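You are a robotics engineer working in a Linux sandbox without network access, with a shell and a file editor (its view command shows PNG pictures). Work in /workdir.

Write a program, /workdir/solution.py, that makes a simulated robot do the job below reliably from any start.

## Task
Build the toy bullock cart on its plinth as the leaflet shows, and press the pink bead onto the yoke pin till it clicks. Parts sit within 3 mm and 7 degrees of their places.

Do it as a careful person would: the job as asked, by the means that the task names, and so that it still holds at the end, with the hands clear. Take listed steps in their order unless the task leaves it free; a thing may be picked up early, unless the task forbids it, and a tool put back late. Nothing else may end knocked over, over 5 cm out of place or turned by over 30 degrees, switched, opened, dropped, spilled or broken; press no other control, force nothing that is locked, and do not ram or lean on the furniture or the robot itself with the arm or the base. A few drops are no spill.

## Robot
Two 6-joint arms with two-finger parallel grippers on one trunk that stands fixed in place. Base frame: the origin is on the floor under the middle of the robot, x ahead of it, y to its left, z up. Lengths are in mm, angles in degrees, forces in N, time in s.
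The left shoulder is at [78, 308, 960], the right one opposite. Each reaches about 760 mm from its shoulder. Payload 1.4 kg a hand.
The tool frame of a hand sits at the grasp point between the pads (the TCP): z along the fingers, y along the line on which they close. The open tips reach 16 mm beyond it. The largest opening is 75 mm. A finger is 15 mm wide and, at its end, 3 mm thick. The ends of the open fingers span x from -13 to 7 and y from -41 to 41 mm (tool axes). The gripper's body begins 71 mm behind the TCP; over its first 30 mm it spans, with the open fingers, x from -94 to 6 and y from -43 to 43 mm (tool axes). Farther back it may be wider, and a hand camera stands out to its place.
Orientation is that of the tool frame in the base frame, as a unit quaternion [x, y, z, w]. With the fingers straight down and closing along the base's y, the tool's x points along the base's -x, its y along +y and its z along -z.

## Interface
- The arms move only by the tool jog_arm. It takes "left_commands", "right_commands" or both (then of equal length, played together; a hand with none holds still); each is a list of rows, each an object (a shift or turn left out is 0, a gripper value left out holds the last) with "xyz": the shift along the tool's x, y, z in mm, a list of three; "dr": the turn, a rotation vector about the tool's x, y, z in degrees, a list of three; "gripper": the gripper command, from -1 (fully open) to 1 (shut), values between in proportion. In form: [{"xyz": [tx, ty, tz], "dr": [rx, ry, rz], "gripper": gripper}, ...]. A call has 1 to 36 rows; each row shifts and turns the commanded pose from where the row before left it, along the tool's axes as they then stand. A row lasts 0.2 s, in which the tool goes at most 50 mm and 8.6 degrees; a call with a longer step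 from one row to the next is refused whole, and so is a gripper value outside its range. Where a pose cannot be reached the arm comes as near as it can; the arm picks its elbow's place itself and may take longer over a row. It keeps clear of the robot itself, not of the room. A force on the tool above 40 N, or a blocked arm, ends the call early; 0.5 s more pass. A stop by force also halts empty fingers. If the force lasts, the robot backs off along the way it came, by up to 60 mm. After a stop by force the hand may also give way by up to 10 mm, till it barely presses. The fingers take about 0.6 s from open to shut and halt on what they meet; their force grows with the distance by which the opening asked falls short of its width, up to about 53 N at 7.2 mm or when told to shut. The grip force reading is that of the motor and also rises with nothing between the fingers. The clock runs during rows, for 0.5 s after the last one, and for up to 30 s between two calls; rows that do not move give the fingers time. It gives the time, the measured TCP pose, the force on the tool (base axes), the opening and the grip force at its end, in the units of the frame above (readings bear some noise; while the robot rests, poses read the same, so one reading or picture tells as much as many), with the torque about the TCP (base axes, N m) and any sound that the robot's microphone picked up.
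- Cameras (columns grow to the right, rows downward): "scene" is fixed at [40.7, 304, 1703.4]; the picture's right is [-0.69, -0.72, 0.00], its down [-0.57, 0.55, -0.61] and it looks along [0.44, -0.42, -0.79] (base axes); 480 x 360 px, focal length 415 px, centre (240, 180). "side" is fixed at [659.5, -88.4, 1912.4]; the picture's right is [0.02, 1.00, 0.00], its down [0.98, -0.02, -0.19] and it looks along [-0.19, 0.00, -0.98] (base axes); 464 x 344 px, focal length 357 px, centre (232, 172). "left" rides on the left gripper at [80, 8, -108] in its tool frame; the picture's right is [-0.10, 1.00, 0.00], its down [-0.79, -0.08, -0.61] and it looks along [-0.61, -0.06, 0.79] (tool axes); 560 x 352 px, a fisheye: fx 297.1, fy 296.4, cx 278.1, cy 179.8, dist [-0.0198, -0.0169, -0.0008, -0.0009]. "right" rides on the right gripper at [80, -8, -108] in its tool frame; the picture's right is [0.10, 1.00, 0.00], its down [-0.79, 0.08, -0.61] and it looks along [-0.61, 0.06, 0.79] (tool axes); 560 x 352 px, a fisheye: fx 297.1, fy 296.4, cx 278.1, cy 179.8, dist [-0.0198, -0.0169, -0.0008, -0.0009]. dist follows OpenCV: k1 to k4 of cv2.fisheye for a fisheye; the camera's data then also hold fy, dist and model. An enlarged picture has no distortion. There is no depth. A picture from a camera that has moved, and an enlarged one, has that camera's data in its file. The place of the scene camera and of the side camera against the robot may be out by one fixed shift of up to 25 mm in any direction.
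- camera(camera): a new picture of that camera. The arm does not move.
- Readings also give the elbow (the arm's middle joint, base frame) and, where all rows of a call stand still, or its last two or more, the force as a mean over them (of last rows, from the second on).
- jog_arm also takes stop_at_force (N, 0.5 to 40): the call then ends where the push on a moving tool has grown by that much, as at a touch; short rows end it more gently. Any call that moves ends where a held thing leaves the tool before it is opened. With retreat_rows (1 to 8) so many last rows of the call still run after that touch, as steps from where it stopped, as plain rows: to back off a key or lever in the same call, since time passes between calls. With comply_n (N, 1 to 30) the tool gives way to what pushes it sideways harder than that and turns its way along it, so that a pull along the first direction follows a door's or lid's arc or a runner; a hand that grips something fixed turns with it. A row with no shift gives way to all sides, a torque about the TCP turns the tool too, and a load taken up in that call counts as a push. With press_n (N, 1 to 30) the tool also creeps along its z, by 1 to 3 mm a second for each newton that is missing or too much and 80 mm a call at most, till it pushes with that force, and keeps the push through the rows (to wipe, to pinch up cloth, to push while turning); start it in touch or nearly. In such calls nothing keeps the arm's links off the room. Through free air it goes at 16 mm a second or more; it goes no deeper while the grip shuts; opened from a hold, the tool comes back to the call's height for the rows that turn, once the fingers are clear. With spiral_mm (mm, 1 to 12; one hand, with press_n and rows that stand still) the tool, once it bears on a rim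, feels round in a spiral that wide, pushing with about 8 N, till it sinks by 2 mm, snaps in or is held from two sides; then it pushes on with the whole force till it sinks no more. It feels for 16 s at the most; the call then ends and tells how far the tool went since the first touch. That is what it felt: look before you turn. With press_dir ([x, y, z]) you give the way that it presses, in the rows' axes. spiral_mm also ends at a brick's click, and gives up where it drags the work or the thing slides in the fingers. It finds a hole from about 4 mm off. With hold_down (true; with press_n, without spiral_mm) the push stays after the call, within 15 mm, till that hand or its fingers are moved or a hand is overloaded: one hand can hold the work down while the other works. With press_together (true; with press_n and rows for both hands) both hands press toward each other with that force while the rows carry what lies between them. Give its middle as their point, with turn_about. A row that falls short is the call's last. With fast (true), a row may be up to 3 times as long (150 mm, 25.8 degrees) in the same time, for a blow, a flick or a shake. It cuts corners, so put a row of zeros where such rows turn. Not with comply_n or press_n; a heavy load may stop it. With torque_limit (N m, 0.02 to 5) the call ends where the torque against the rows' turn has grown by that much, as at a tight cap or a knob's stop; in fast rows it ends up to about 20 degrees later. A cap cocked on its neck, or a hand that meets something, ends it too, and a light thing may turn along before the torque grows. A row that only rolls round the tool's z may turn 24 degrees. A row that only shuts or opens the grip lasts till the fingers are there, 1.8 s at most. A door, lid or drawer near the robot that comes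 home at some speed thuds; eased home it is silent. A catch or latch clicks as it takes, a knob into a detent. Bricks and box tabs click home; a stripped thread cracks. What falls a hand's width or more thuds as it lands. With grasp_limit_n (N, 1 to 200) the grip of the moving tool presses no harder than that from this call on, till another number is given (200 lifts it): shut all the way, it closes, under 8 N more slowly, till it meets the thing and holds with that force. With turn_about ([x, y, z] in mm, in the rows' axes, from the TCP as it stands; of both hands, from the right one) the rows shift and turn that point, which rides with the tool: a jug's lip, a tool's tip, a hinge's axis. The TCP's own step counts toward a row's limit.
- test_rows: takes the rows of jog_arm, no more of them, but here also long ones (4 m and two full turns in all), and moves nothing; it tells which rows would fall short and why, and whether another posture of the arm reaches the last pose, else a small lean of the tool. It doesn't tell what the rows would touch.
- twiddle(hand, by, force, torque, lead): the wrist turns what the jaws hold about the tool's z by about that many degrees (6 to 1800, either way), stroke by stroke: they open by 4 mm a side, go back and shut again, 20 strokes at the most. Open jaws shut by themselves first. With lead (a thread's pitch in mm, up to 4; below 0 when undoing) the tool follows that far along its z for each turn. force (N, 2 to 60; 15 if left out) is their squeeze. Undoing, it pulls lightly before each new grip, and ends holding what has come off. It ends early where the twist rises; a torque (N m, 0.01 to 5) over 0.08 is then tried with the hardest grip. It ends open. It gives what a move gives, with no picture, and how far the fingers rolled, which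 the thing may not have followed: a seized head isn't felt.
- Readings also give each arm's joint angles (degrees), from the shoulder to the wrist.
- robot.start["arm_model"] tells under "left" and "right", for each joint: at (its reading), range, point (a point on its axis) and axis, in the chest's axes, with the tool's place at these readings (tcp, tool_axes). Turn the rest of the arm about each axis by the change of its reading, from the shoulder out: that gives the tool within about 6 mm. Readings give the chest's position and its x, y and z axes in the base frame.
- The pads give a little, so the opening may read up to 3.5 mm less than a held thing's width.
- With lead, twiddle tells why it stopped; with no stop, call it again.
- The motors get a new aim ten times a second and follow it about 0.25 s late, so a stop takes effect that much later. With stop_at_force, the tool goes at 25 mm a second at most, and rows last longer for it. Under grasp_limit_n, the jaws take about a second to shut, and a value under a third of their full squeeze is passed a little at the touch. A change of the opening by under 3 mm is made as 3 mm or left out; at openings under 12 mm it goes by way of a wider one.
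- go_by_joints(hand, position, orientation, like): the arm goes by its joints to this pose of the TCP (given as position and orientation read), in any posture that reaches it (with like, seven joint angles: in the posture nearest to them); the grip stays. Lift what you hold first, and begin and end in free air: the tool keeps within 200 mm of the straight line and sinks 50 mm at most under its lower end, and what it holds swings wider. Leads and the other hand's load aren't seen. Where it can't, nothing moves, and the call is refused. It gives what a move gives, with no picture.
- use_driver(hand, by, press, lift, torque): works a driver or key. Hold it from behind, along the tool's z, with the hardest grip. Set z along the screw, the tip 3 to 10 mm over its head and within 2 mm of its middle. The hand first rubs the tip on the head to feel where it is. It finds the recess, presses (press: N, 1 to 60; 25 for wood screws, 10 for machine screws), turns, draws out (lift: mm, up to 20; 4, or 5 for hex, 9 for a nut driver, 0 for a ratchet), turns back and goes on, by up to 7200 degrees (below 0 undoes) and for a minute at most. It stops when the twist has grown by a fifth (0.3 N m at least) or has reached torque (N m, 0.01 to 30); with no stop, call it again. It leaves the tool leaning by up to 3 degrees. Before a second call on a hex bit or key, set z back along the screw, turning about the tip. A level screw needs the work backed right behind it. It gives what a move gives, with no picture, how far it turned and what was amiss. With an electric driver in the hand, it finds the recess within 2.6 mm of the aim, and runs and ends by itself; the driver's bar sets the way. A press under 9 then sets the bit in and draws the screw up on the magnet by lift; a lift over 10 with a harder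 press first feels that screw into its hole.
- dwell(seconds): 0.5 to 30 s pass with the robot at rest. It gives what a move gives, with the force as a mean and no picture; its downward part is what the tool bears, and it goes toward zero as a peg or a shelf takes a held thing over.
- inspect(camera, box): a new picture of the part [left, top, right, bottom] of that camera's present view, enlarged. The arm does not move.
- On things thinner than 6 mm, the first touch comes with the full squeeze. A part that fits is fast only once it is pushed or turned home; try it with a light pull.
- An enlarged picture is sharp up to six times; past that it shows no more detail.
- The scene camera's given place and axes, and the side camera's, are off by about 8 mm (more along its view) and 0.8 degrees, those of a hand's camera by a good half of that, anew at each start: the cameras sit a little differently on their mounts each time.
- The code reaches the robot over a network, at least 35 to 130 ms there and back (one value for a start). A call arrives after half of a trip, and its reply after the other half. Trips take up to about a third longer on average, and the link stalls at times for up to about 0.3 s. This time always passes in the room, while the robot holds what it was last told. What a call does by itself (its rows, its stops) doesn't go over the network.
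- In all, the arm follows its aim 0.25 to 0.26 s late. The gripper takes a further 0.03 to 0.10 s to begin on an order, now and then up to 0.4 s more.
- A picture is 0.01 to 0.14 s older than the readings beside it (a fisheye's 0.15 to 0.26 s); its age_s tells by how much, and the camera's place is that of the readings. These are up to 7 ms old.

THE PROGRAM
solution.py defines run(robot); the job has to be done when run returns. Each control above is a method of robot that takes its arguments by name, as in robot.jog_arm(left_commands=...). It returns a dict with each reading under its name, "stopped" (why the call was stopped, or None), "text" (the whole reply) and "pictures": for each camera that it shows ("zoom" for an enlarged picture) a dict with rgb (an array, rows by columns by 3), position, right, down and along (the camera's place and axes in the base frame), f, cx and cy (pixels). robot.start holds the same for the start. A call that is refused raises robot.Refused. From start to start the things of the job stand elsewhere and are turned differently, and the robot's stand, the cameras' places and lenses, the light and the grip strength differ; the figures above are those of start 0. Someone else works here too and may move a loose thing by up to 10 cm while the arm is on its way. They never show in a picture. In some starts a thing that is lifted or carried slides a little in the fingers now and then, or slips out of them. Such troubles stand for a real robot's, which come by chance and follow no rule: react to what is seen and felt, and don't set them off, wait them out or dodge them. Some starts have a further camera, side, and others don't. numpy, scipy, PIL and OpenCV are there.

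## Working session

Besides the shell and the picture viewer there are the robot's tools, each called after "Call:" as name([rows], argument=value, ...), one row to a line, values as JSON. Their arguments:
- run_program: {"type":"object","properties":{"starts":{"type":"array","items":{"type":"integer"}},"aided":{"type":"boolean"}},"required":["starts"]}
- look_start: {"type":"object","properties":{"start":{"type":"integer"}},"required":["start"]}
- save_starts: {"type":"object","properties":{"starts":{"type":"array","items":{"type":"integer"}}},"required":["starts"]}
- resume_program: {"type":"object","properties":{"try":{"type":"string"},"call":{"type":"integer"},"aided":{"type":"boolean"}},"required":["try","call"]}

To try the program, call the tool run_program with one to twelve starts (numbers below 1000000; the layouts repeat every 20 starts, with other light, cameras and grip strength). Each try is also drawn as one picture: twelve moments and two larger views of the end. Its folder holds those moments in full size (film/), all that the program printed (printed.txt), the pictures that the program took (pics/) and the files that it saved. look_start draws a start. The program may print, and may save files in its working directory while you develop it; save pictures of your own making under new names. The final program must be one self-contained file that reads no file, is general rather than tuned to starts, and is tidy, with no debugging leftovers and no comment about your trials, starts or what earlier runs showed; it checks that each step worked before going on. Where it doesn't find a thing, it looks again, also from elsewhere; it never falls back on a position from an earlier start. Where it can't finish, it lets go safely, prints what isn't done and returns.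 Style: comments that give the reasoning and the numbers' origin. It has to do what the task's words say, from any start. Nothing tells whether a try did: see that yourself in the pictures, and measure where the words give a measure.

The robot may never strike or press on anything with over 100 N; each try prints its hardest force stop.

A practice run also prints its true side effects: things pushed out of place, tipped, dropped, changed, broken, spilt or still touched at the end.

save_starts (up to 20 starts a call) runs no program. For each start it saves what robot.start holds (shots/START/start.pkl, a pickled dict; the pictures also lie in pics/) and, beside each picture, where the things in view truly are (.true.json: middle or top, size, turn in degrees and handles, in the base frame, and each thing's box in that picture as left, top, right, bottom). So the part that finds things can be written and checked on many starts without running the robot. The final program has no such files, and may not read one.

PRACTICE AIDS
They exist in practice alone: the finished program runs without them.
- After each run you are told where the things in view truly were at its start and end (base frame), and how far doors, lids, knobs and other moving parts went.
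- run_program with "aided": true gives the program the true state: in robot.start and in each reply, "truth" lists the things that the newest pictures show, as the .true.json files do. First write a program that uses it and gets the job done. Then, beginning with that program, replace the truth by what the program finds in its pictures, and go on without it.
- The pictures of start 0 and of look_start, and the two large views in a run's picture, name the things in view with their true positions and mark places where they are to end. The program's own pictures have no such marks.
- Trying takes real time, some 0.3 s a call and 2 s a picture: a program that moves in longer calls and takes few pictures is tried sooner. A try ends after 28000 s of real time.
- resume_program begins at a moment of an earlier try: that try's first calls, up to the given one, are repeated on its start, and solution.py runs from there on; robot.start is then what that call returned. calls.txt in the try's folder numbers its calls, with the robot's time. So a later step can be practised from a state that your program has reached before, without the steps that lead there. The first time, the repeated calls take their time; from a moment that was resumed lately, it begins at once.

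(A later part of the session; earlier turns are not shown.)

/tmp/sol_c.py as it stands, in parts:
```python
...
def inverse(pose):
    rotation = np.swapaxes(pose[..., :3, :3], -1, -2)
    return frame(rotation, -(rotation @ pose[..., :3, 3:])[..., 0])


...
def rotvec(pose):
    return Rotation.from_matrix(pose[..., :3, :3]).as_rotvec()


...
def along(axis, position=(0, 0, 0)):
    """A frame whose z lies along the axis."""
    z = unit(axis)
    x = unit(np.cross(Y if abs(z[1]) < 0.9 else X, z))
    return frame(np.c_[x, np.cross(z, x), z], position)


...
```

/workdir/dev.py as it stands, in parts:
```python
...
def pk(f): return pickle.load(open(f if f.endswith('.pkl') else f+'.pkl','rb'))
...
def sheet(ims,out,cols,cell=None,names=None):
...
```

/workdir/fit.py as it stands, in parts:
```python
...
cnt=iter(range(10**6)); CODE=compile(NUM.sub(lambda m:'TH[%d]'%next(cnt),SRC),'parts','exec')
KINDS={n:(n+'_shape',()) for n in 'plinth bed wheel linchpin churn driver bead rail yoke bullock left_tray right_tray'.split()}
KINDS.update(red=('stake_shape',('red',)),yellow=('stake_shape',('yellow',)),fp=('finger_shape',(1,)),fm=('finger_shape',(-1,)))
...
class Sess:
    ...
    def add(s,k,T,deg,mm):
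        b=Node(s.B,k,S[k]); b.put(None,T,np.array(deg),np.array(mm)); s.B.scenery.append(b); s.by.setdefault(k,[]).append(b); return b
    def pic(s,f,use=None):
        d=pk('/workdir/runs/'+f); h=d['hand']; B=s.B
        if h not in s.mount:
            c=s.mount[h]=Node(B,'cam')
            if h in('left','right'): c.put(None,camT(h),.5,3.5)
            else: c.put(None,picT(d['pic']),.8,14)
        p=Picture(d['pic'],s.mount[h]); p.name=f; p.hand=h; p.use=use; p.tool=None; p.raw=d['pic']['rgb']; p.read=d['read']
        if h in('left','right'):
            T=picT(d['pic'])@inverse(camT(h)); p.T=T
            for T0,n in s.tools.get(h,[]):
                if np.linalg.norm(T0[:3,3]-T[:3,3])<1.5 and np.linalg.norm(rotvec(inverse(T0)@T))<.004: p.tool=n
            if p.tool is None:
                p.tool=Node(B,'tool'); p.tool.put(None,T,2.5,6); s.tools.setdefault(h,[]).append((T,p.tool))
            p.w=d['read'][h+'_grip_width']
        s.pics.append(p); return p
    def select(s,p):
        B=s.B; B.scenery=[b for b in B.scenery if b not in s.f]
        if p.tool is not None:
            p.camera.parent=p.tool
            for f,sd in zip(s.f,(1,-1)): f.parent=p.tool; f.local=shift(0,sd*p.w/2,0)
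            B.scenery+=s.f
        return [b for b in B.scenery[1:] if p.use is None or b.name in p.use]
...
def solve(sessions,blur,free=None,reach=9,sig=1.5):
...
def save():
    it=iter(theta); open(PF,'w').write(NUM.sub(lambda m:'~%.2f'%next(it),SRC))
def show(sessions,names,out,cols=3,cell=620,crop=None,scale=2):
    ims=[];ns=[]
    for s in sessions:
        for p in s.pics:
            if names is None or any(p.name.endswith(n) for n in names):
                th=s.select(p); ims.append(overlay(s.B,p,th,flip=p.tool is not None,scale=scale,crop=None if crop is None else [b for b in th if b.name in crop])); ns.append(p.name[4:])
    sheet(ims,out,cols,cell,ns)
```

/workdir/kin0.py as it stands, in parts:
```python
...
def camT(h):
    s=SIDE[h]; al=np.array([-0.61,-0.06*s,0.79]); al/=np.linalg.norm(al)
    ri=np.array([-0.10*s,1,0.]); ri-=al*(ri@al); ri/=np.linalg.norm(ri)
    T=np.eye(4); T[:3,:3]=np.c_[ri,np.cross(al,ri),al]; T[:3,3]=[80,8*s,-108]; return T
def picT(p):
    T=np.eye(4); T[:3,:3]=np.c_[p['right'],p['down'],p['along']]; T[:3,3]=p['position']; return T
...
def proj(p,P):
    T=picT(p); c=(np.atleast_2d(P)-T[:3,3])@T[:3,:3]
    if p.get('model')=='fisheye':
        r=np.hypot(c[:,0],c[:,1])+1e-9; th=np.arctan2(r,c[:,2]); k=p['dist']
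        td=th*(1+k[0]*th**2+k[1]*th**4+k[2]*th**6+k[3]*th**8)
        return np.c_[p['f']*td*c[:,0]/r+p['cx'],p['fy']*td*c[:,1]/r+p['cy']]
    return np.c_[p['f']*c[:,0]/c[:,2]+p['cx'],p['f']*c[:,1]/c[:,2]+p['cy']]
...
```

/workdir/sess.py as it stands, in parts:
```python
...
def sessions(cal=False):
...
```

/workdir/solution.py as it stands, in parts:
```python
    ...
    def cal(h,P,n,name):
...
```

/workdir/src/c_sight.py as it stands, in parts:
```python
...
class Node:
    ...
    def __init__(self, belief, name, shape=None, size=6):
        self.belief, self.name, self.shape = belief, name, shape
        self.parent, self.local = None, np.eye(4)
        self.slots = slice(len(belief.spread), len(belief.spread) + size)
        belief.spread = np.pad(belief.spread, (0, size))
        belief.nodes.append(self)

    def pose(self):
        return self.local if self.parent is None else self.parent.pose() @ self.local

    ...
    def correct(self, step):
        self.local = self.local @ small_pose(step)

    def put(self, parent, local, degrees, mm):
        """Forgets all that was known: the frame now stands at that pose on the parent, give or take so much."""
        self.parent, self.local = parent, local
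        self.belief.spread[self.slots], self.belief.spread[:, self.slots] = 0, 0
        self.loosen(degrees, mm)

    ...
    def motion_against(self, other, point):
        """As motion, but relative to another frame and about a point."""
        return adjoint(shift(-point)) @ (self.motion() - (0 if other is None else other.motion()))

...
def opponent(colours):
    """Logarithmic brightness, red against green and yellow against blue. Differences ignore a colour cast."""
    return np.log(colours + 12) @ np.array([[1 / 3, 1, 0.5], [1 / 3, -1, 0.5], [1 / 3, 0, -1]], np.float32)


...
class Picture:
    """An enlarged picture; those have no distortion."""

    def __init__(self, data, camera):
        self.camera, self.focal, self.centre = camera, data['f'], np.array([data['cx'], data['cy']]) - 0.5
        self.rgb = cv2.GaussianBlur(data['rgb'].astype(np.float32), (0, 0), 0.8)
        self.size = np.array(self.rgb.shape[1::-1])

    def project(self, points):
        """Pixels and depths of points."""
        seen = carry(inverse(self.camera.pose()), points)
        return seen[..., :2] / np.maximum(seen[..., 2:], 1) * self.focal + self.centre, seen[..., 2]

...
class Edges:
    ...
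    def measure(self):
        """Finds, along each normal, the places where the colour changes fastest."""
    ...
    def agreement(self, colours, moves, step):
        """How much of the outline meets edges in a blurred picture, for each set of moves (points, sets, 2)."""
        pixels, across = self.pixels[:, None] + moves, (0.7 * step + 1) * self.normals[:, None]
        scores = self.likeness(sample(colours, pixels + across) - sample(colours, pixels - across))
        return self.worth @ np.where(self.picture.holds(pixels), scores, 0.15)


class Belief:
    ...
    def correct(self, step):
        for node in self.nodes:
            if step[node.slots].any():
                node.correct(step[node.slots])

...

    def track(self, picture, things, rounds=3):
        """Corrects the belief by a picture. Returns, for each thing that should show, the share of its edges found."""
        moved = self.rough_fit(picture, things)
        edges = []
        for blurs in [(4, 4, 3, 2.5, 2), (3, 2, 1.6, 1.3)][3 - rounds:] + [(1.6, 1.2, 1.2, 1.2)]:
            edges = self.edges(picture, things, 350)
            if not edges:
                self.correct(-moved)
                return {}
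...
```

View /workdir/v/a.png

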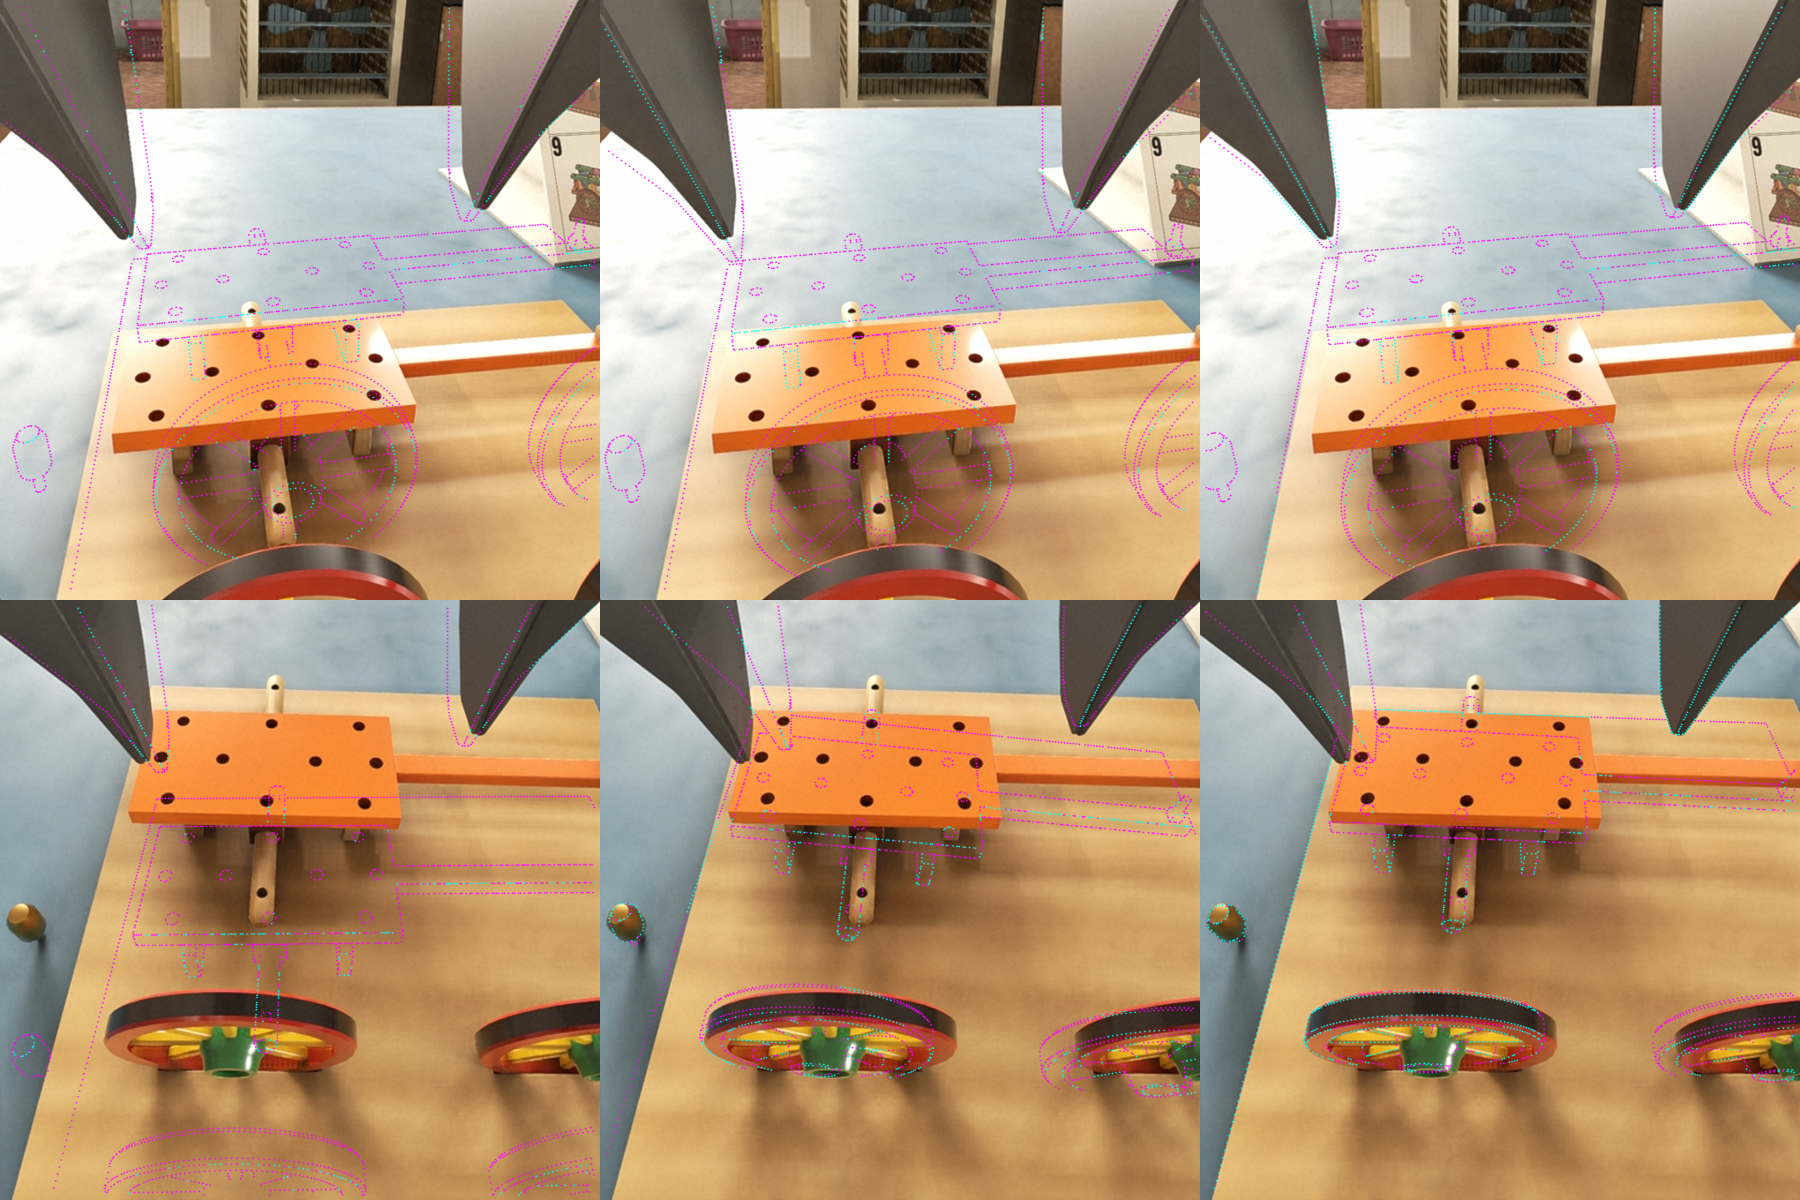

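```bash
cd /workdir && python3 - <<'EOF'
s=open('src/c_sight.py').read()
a=s.index("    def track(self")
s=s[:a]+'''    def track(self, picture, things):
        """Corrects the belief by a picture. Returns, for each thing that should show, the share of its edges found."""
        moved = self.rough_fit(picture, things)
        moved, self.spread, edges = self.fit(picture, things, self.spread, moved,
                                             [(3.5, 3, 2.5, 2), (2.5, 1.8, 1.4), (1.5, 1.2, 1.2)], 350)
        picture.edges = edges
        return {e.thing: e.support for e in edges}

    def fit(self, picture, things, spread, moved, rounds, count):
        """An iterated Kalman update, begun that far from the prior. Each round finds the edges anew and then
        narrows down on them. Returns the whole step made in the state, the new covariance and the edges."""
        for blurs in rounds:
            edges = self.edges(picture, things, count)
            if not edges:
                self.correct(-moved)
                return 0 * moved, spread, []
            for e in edges:
                e.measure()
            motion = np.vstack([e.thing.motion_against(picture.camera, e.middle) for e in edges])
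            reach = spread @ motion.T
            doubt, start, move = motion @ reach, -motion @ moved, np.zeros(len(motion))
            for blur in blurs:
                matrix, vector = np.zeros_like(doubt), np.zeros_like(move)
                for k, e in enumerate(edges):
                    own = slice(6 * k, 6 * k + 6)
                    evidence = e.evidence(move[own], blur)
                    if e.support > 0.4:
                        matrix[own, own], vector[own] = evidence
                gain = np.linalg.inv(np.eye(len(move)) + matrix @ doubt)
                pull = gain @ (vector - matrix @ start)
                move = start + doubt @ pull
            self.correct(reach @ pull - moved)
            moved = reach @ pull
        spread = spread - reach @ gain @ matrix @ reach.T
        return moved, (spread + spread.T) / 2, edges

    def rough_fit(self, picture, things):
        """Brings the outlines to within a few pixels. Returns the step made in the state.

        Each thing in turn, the plainest first, is slid over the picture as far as its doubt allows, with all
        that would have to move along. The best few places are tried out in a reduced picture."""
        moved, spread, done = np.zeros(len(self.spread)), self.spread, set()
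        edges = self.edges(picture, things, 100)
        while any(e.thing not in done for e in edges):
            leader = max((e for e in edges if e.thing not in done), key=lambda e: e.worth.sum() * np.ptp(e.pixels, axis=0).min())
            done.add(leader.thing)
            motions = {e: e.thing.motion_against(picture.camera, e.middle) for e in edges}
            slide = leader.flow.mean(0) @ motions[leader]
            doubt = slide @ spread @ slide.T
            if np.trace(doubt) < 3.5 ** 2:
                continue
            radius = min(3.5 * np.sqrt(np.linalg.eigvalsh(doubt)[-1]) + 3, 250)
            step = np.clip(radius / 11, 1.5, max(1.5, np.ptp(leader.pixels, axis=0).max() / 20, radius / 25))
            shifts = step * (np.argwhere(np.ones((2 * int(radius / step) + 1,) * 2)) - int(radius / step))
            doubt += np.eye(2) * (step / 2) ** 2
            far = dot(shifts @ np.linalg.inv(doubt), shifts)
            shifts, far = shifts[far < 14], far[far < 14]
            states = spread @ slide.T @ np.linalg.inv(doubt)
            group = []
            for e in edges:
                own = e.flow.mean(0) @ motions[e]
                if e is leader or np.trace(own @ states @ doubt @ (own @ states).T) > 0.75 * np.trace(own @ spread @ own.T):
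                    group.append(e)
            colours = opponent(cv2.GaussianBlur(picture.rgb, (0, 0), 0.45 * step))
            scores = sum(e.agreement(colours, np.swapaxes(e.flow @ (motions[e] @ states) @ shifts.T, 1, 2), step) for e in group)
            scores = scores / sum(e.worth.sum() for e in group) - 0.003 * far
            usual, top, tries = np.median(scores), scores.max(), []
            group, sizes = [e.thing for e in group], [size for size in (4, 2) if step > 1.5 * size] + [1]
            while len(tries) < 3 and scores.max() >= top - 0.35 * (top - usual):
                best = np.argmax(scores)
                scores[np.linalg.norm(shifts - shifts[best], axis=1) < 3.5 * step] = -1
                tried = states @ shifts[best]
                self.correct(tried)
                for size in sizes:
                    tried, after, found = self.fit(picture.reduced(size), group, spread, tried, [(4, 3, 2.5, 2, 1.5)], 120)
                support = sum(e.support * e.worth.sum() for e in found) / (sum(e.worth.sum() for e in found) + 3)
                tries.append((support - 0.003 * far[best], tried, after))
                self.correct(-tried)
            support, tried, after = max(tries, key=lambda one: one[0])
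            if support > 0.4:
                self.correct(tried)
                moved, spread = moved + tried, after
                edges = self.edges(picture, things, 100)
        return moved
'''
s=s.replace('''    def project(self, points):
        """Pixels''','''    def reduced(self, size):
        if size == 1:
            return self
        small = cv2.resize(self.rgb, None, fx=1 / size, fy=1 / size, interpolation=cv2.INTER_AREA)
        cx, cy = (self.centre + 0.5) / size
        return Picture({'rgb': small, 'f': self.focal / size, 'cx': cx, 'cy': cy}, self.camera, 0.5)

    def project(self, points):
        """Pixels''').replace("def __init__(self, data, camera):","def __init__(self, data, camera, blur=0.8):").replace("(0, 0), 0.8)","(0, 0), blur)")
open('src/c_sight.py','w').write(s)
s=open('fit.py').read()
s=s.replace("p.tool.put(None,T,2.5,6)","p.tool.put(None,T,3.5,12)")
open('fit.py','w').write(s)
EOF
cat > /tmp/f3.py <<'EOF'
import sys; sys.path.insert(0,'/workdir')
from sess import *
t=time.time(); ss=sessions(True); print(time.time()-t)
for s in ss:
    print([(p.name.split('/')[1],round(float(np.mean([v for k,v in p.res.items() if k.name[0]!='f'] or [0])),2)) for p in s.pics if np.mean([v for k,v in p.res.items() if k.name[0]!='f'] or [0])<.66])
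for b in (3,2.5,2,1.5,1.5): sd=solve(ss,b,reach=10,sig=.6)
save()
out=[]
for s in ss:
    for p in s.pics:
        th=s.select(p); E=s.B.edges(p,th,300)
        for e in E: e.measure(); e.evidence(np.zeros(6),1.3)
        sup=np.mean([e.support for e in E if e.thing.name[0]!='f'] or [0])
        out.append(dict(start=s.start,name=p.name,hand=p.hand,T=p.T,true=p.tool.pose(),mount=p.camera.local,read=p.read,sup=sup,n=sum(len(e) for e in E if e.thing.name in('bed','plinth','rail','wheel','red','right_tray'))))
    for h,c in s.mount.items(): E=inverse(camT(h))@c.local; print(s.start,h,(rotvec(E)/DEG).round(2),E[:3,3].round(1))
pickle.dump(out,open('/workdir/cal.pkl','wb'))
show(ss,'0/bedtop_0 bedside_1 bedside_2 wheel_1 wheel2_0 plinthL_1 plinthL_2 churn0 rails_1 plinthR_1 bedlow0 bedlow1 4/bead1 churnL0 9/plinth0 4/plinth0'.split(),'a',4,490)
EOF
export OMP_NUM_THREADS=1 OPENBLAS_NUM_THREADS=1; time python3 /tmp/f3.py | cut -c1-700
```

```text
37.94715714454651
[('bedside_0', 0.48), ('bedside_3', 0.15), ('bedside_4', 0.02), ('wheel_1', 0.65), ('own_half', 0.65), ('own_shut', 0.57)]
[('bedlow0', 0.47), ('bedlow1', 0.62), ('pinA0', 0.05)]
[('plinth0', 0.56)]
step 0.71 {'bed': 0.73, 'left_tray': 0.66, 'wheel': 0.71, 'fp': 0.83, 'fm': 0.84, 'linchpin': 0.71, 'rail': 0.76, 'yoke': 0.78, 'right_tray': 0.74, 'bullock': 0.74, 'driver': 0.86, 'plinth': 0.74, 'red': 0.76, 'yellow': 0.74, 'bead': 0.82, 'churn': 0.76}
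step 0.77 {'bed': 0.74, 'left_tray': 0.69, 'wheel': 0.73, 'fp': 0.82, 'fm': 0.83, 'linchpin': 0.71, 'rail': 0.76, 'yoke': 0.79, 'right_tray': 0.77, 'bullock': 0.74, 'driver': 0.86, 'plinth': 0.74, 'red': 0.77, 'yellow': 0.76, 'bead': 0.85, 'churn': 0.8}
step 0.69 {'bed': 0.72, 'left_tray': 0.68, 'wheel': 0.73, 'linchpin': 0.69, 'fp': 0.81, 'fm': 0.83, 'rail': 0.74, 'yoke': 0.78, 'right_tray': 0.76, 'bullock': 0.72, 'driver': 0.85, 'plinth': 0.72, 'red': 0.77, 'yellow': 0.76, 'bead': 0.85, 'churn': 0.8}
step 0.65 {'bed': 0.7, 'left_tray': 0.67, 'wheel': 0.7, 'fp': 0.79, 'fm': 0.81, 'linchpin': 0.67, 'rail': 0.71, 'yoke': 0.76, 'right_tray': 0.75, 'bullock': 0.68, 'driver': 0.84, 'plinth': 0.68, 'red': 0.74, 'yellow': 0.74, 'bead': 0.84, 'churn': 0.79}
step 0.59 {'bed': 0.7, 'left_tray': 0.67, 'wheel': 0.7, 'linchpin': 0.65, 'fp': 0.79, 'fm': 0.81, 'rail': 0.71, 'yoke': 0.76, 'right_tray': 0.75, 'bullock': 0.69, 'driver': 0.84, 'plinth': 0.69, 'red': 0.75, 'yellow': 0.74, 'bead': 0.84, 'churn': 0.8}
0 left [ 0.31  0.48 -0.07] [-1.5 -3.3 13.5]
0 right [ 0.15 -0.43  0.04] [1.7 1.1 3.3]
4 left [0.53 0.08 0.15] [-1.2  2.5  5.9]
4 right [ 0.21 -0.09  0.05] [-0.4  4.7 -1.6]
9 left [ 0.49 -0.09 -0.15] [-4.4 -0.4 -2. ]
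9 right [-0.13  0.13  0.41] [ 2.9 -1.6  8.8]
real	2m7.861s
user	2m6.676s
sys	0m1.084s
```

View /workdir/v/a.png

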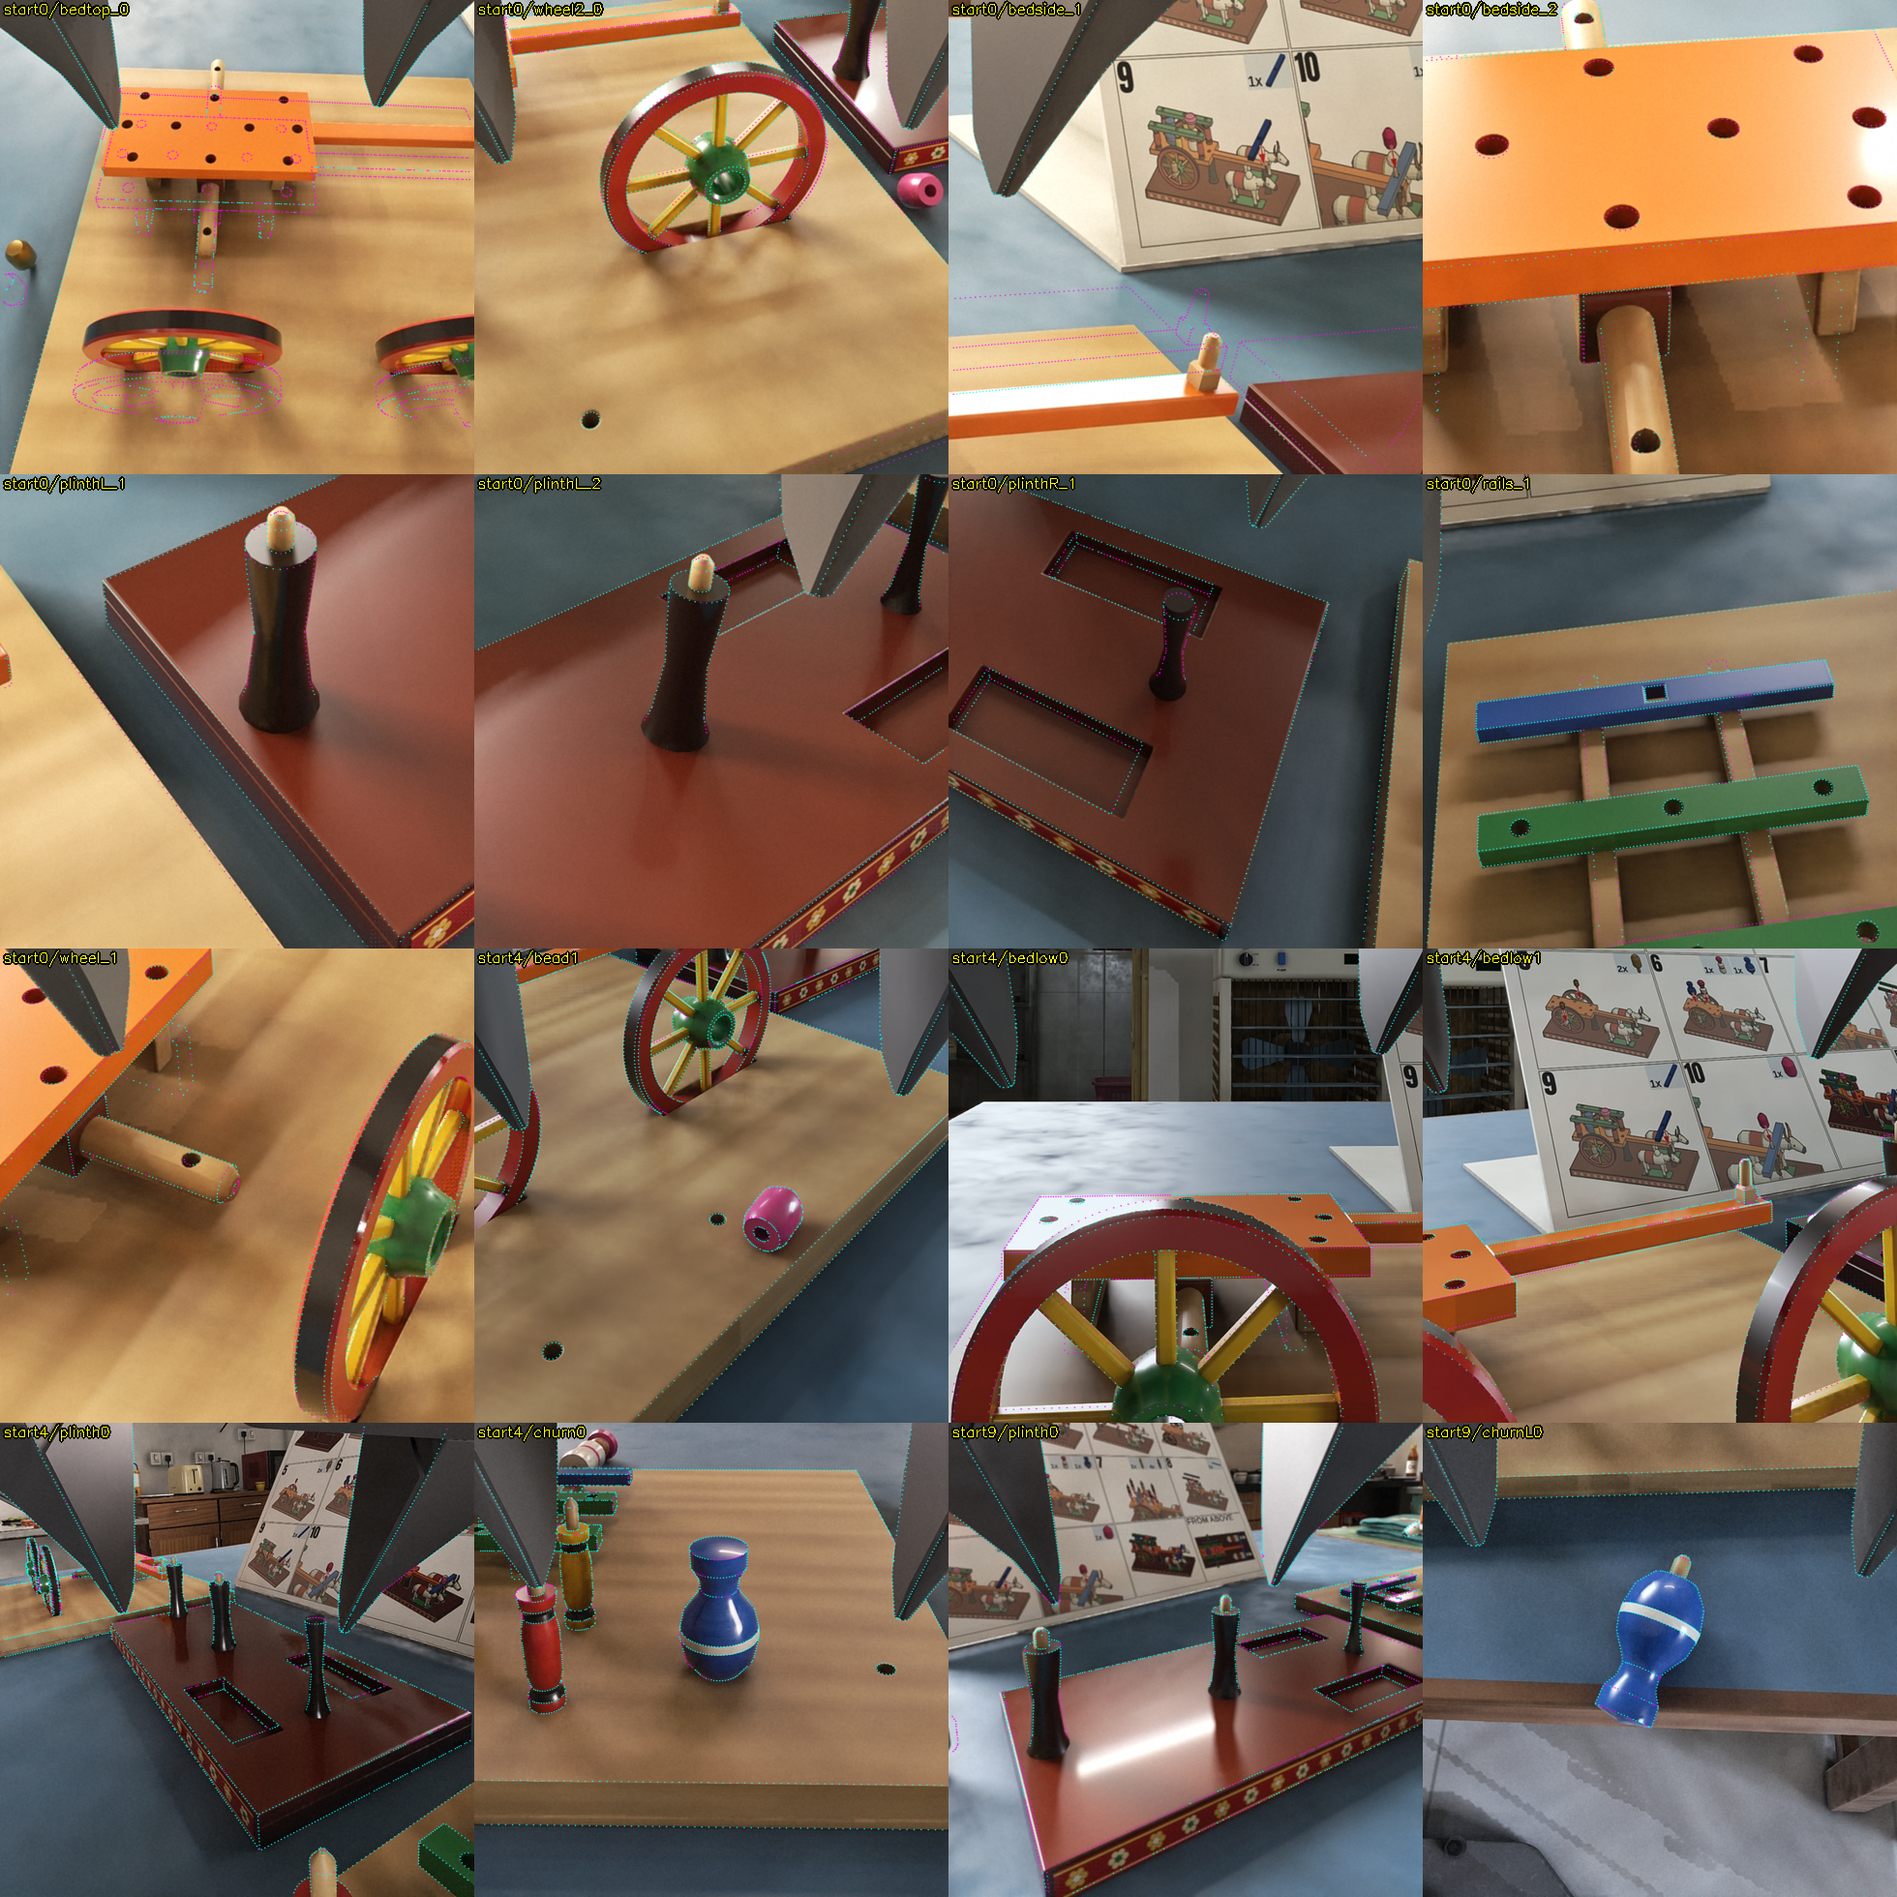

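```bash
cd /workdir && cat > /tmp/d2.py <<'EOF'
import sys; sys.path.insert(0,'/workdir')
from dev import *
from kin0 import picT,proj
ims=[]
for base,others in(('bedtop_0',['bedtop_1','bedtop_2','bedtop_3','bedtop_f']),('bedside_0',['bedside_1','bedside_2','bedside_3','bedside_f'])):
    d=pk('runs/004_start0/'+base); p=d['pic']; T=picT(p); print(base,d['read']['t'],p['position'],p['along'],p['age_s'])
    u,v=np.meshgrid(np.arange(560),np.arange(560)); R=np.c_[(u.ravel()-p['cx'])/p['f'],(v.ravel()-p['cy'])/p['f'],np.ones(u.size)]@T[:3,:3].T
    for o in others:
        d=pk('runs/004_start0/'+o); q=d['pic']; print(o,d['read']['t'],q['position'],q['along'],q['age_s'])
        uv=proj(q,np.array(q['position'])+R*100).reshape(560,560,2).astype(np.float32); w=cv2.remap(q['rgb'],uv[...,0],uv[...,1],1)
        ims.append((w//2+p['rgb']//2)[::-1,::-1])
sheet(ims,'a',4,450)
EOF
python3 /tmp/d2.py; grep -n "" runs/004_start0/calls.txt | head -14 | cut -c1-200; grep -n "def look" -A12 runs/004_start0/solution.py
```

```text
bedtop_0 2.8 [ 447.8  259.6 1023.6] [ 0.7881 -0.0173 -0.6154] 0.179
bedtop_1 2.8 [ 447.7  259.3 1023.6] [ 0.7879 -0.0165 -0.6156] 0.186
bedtop_2 2.8 [ 447.8  259.3 1023.5] [ 0.7883 -0.0164 -0.6151] 0.184
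bedtop_3 2.8 [ 448.4  259.5 1024.5] [ 0.7925 -0.0167 -0.6096] 0.172
bedtop_f 2.8 [ 447.7  259.8 1023.5] [ 0.7875 -0.0186 -0.6162] 0.185
bedside_0 5.7 [359.1 298.4 948.1] [ 0.9104 -0.1526 -0.3847] 0.17
bedside_1 5.7 [359.2 298.5 947. ] [ 0.9104 -0.1528 -0.3844] 0.181
bedside_2 5.7 [359.5 298.5 947. ] [ 0.911  -0.1529 -0.383 ] 0.192
bedside_3 5.7 [359.3 298.4 947.1] [ 0.9111 -0.153  -0.3828] 0.189
bedside_f 5.7 [357.  298.2 949.1] [ 0.905  -0.1516 -0.3975] 0.176
1:1 2.8 s jog_arm
2:2 2.9 s camera
3:3 3.0 s inspect
4:4 3.3 s inspect
5:5 3.5 s inspect
6:6 3.7 s inspect
7:7 5.7 s jog_arm
8:8 5.8 s camera
9:9 5.9 s inspect
10:10 6.1 s inspect
11:11 6.3 s inspect
12:12 6.6 s inspect
13:13 6.8 s inspect
14:14 9.8 s jog_arm
6:    def look(h,name,P,az,el,dist,zs,full=True):
7-        T=view_pose(h,P,az,el,dist)
8-        if T is None: print('no view',name); return
9-        d.go(h,T); print(name,np.round(T[:3,3]),np.round(np.degrees(ik(h,T))))
10-        if full: d.shot(h,name+'_f')
11-        for k,(Q,m) in enumerate(zs): d.zoom(h,Q or P,m,'%s_%d'%(name,k))
12-    home={h:d.cmd[h].copy() for h in SIDE}
13-    look('left','bedtop',[610,260,790],0,70,290,[(None,2.2),([610,110,790],4),([555,275,770],6),([495,281,785],3)])
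14-    look('left','bedside',[600,260,780],-10,35,300,[(None,2.2),([610,110,790],5),([555,275,770],6),([495,281,785],2.5),([542,373,755],6)])
15-    look('left','wheel',[495,281,785],-70,50,270,[(None,3),([555,275,770],5),([610,110,790],5)])
16-    look('left','wheel2',[495,156,785],-20,40,260,[(None,3),([416,55,755],6),([495,75,748],6)])
17-    look('left','plinthL',[580,10,790],-40,40,290,[(None,2),([580,53,800],5),([580,-60,800],5)])
18-    d.go('left',home['left'])
```

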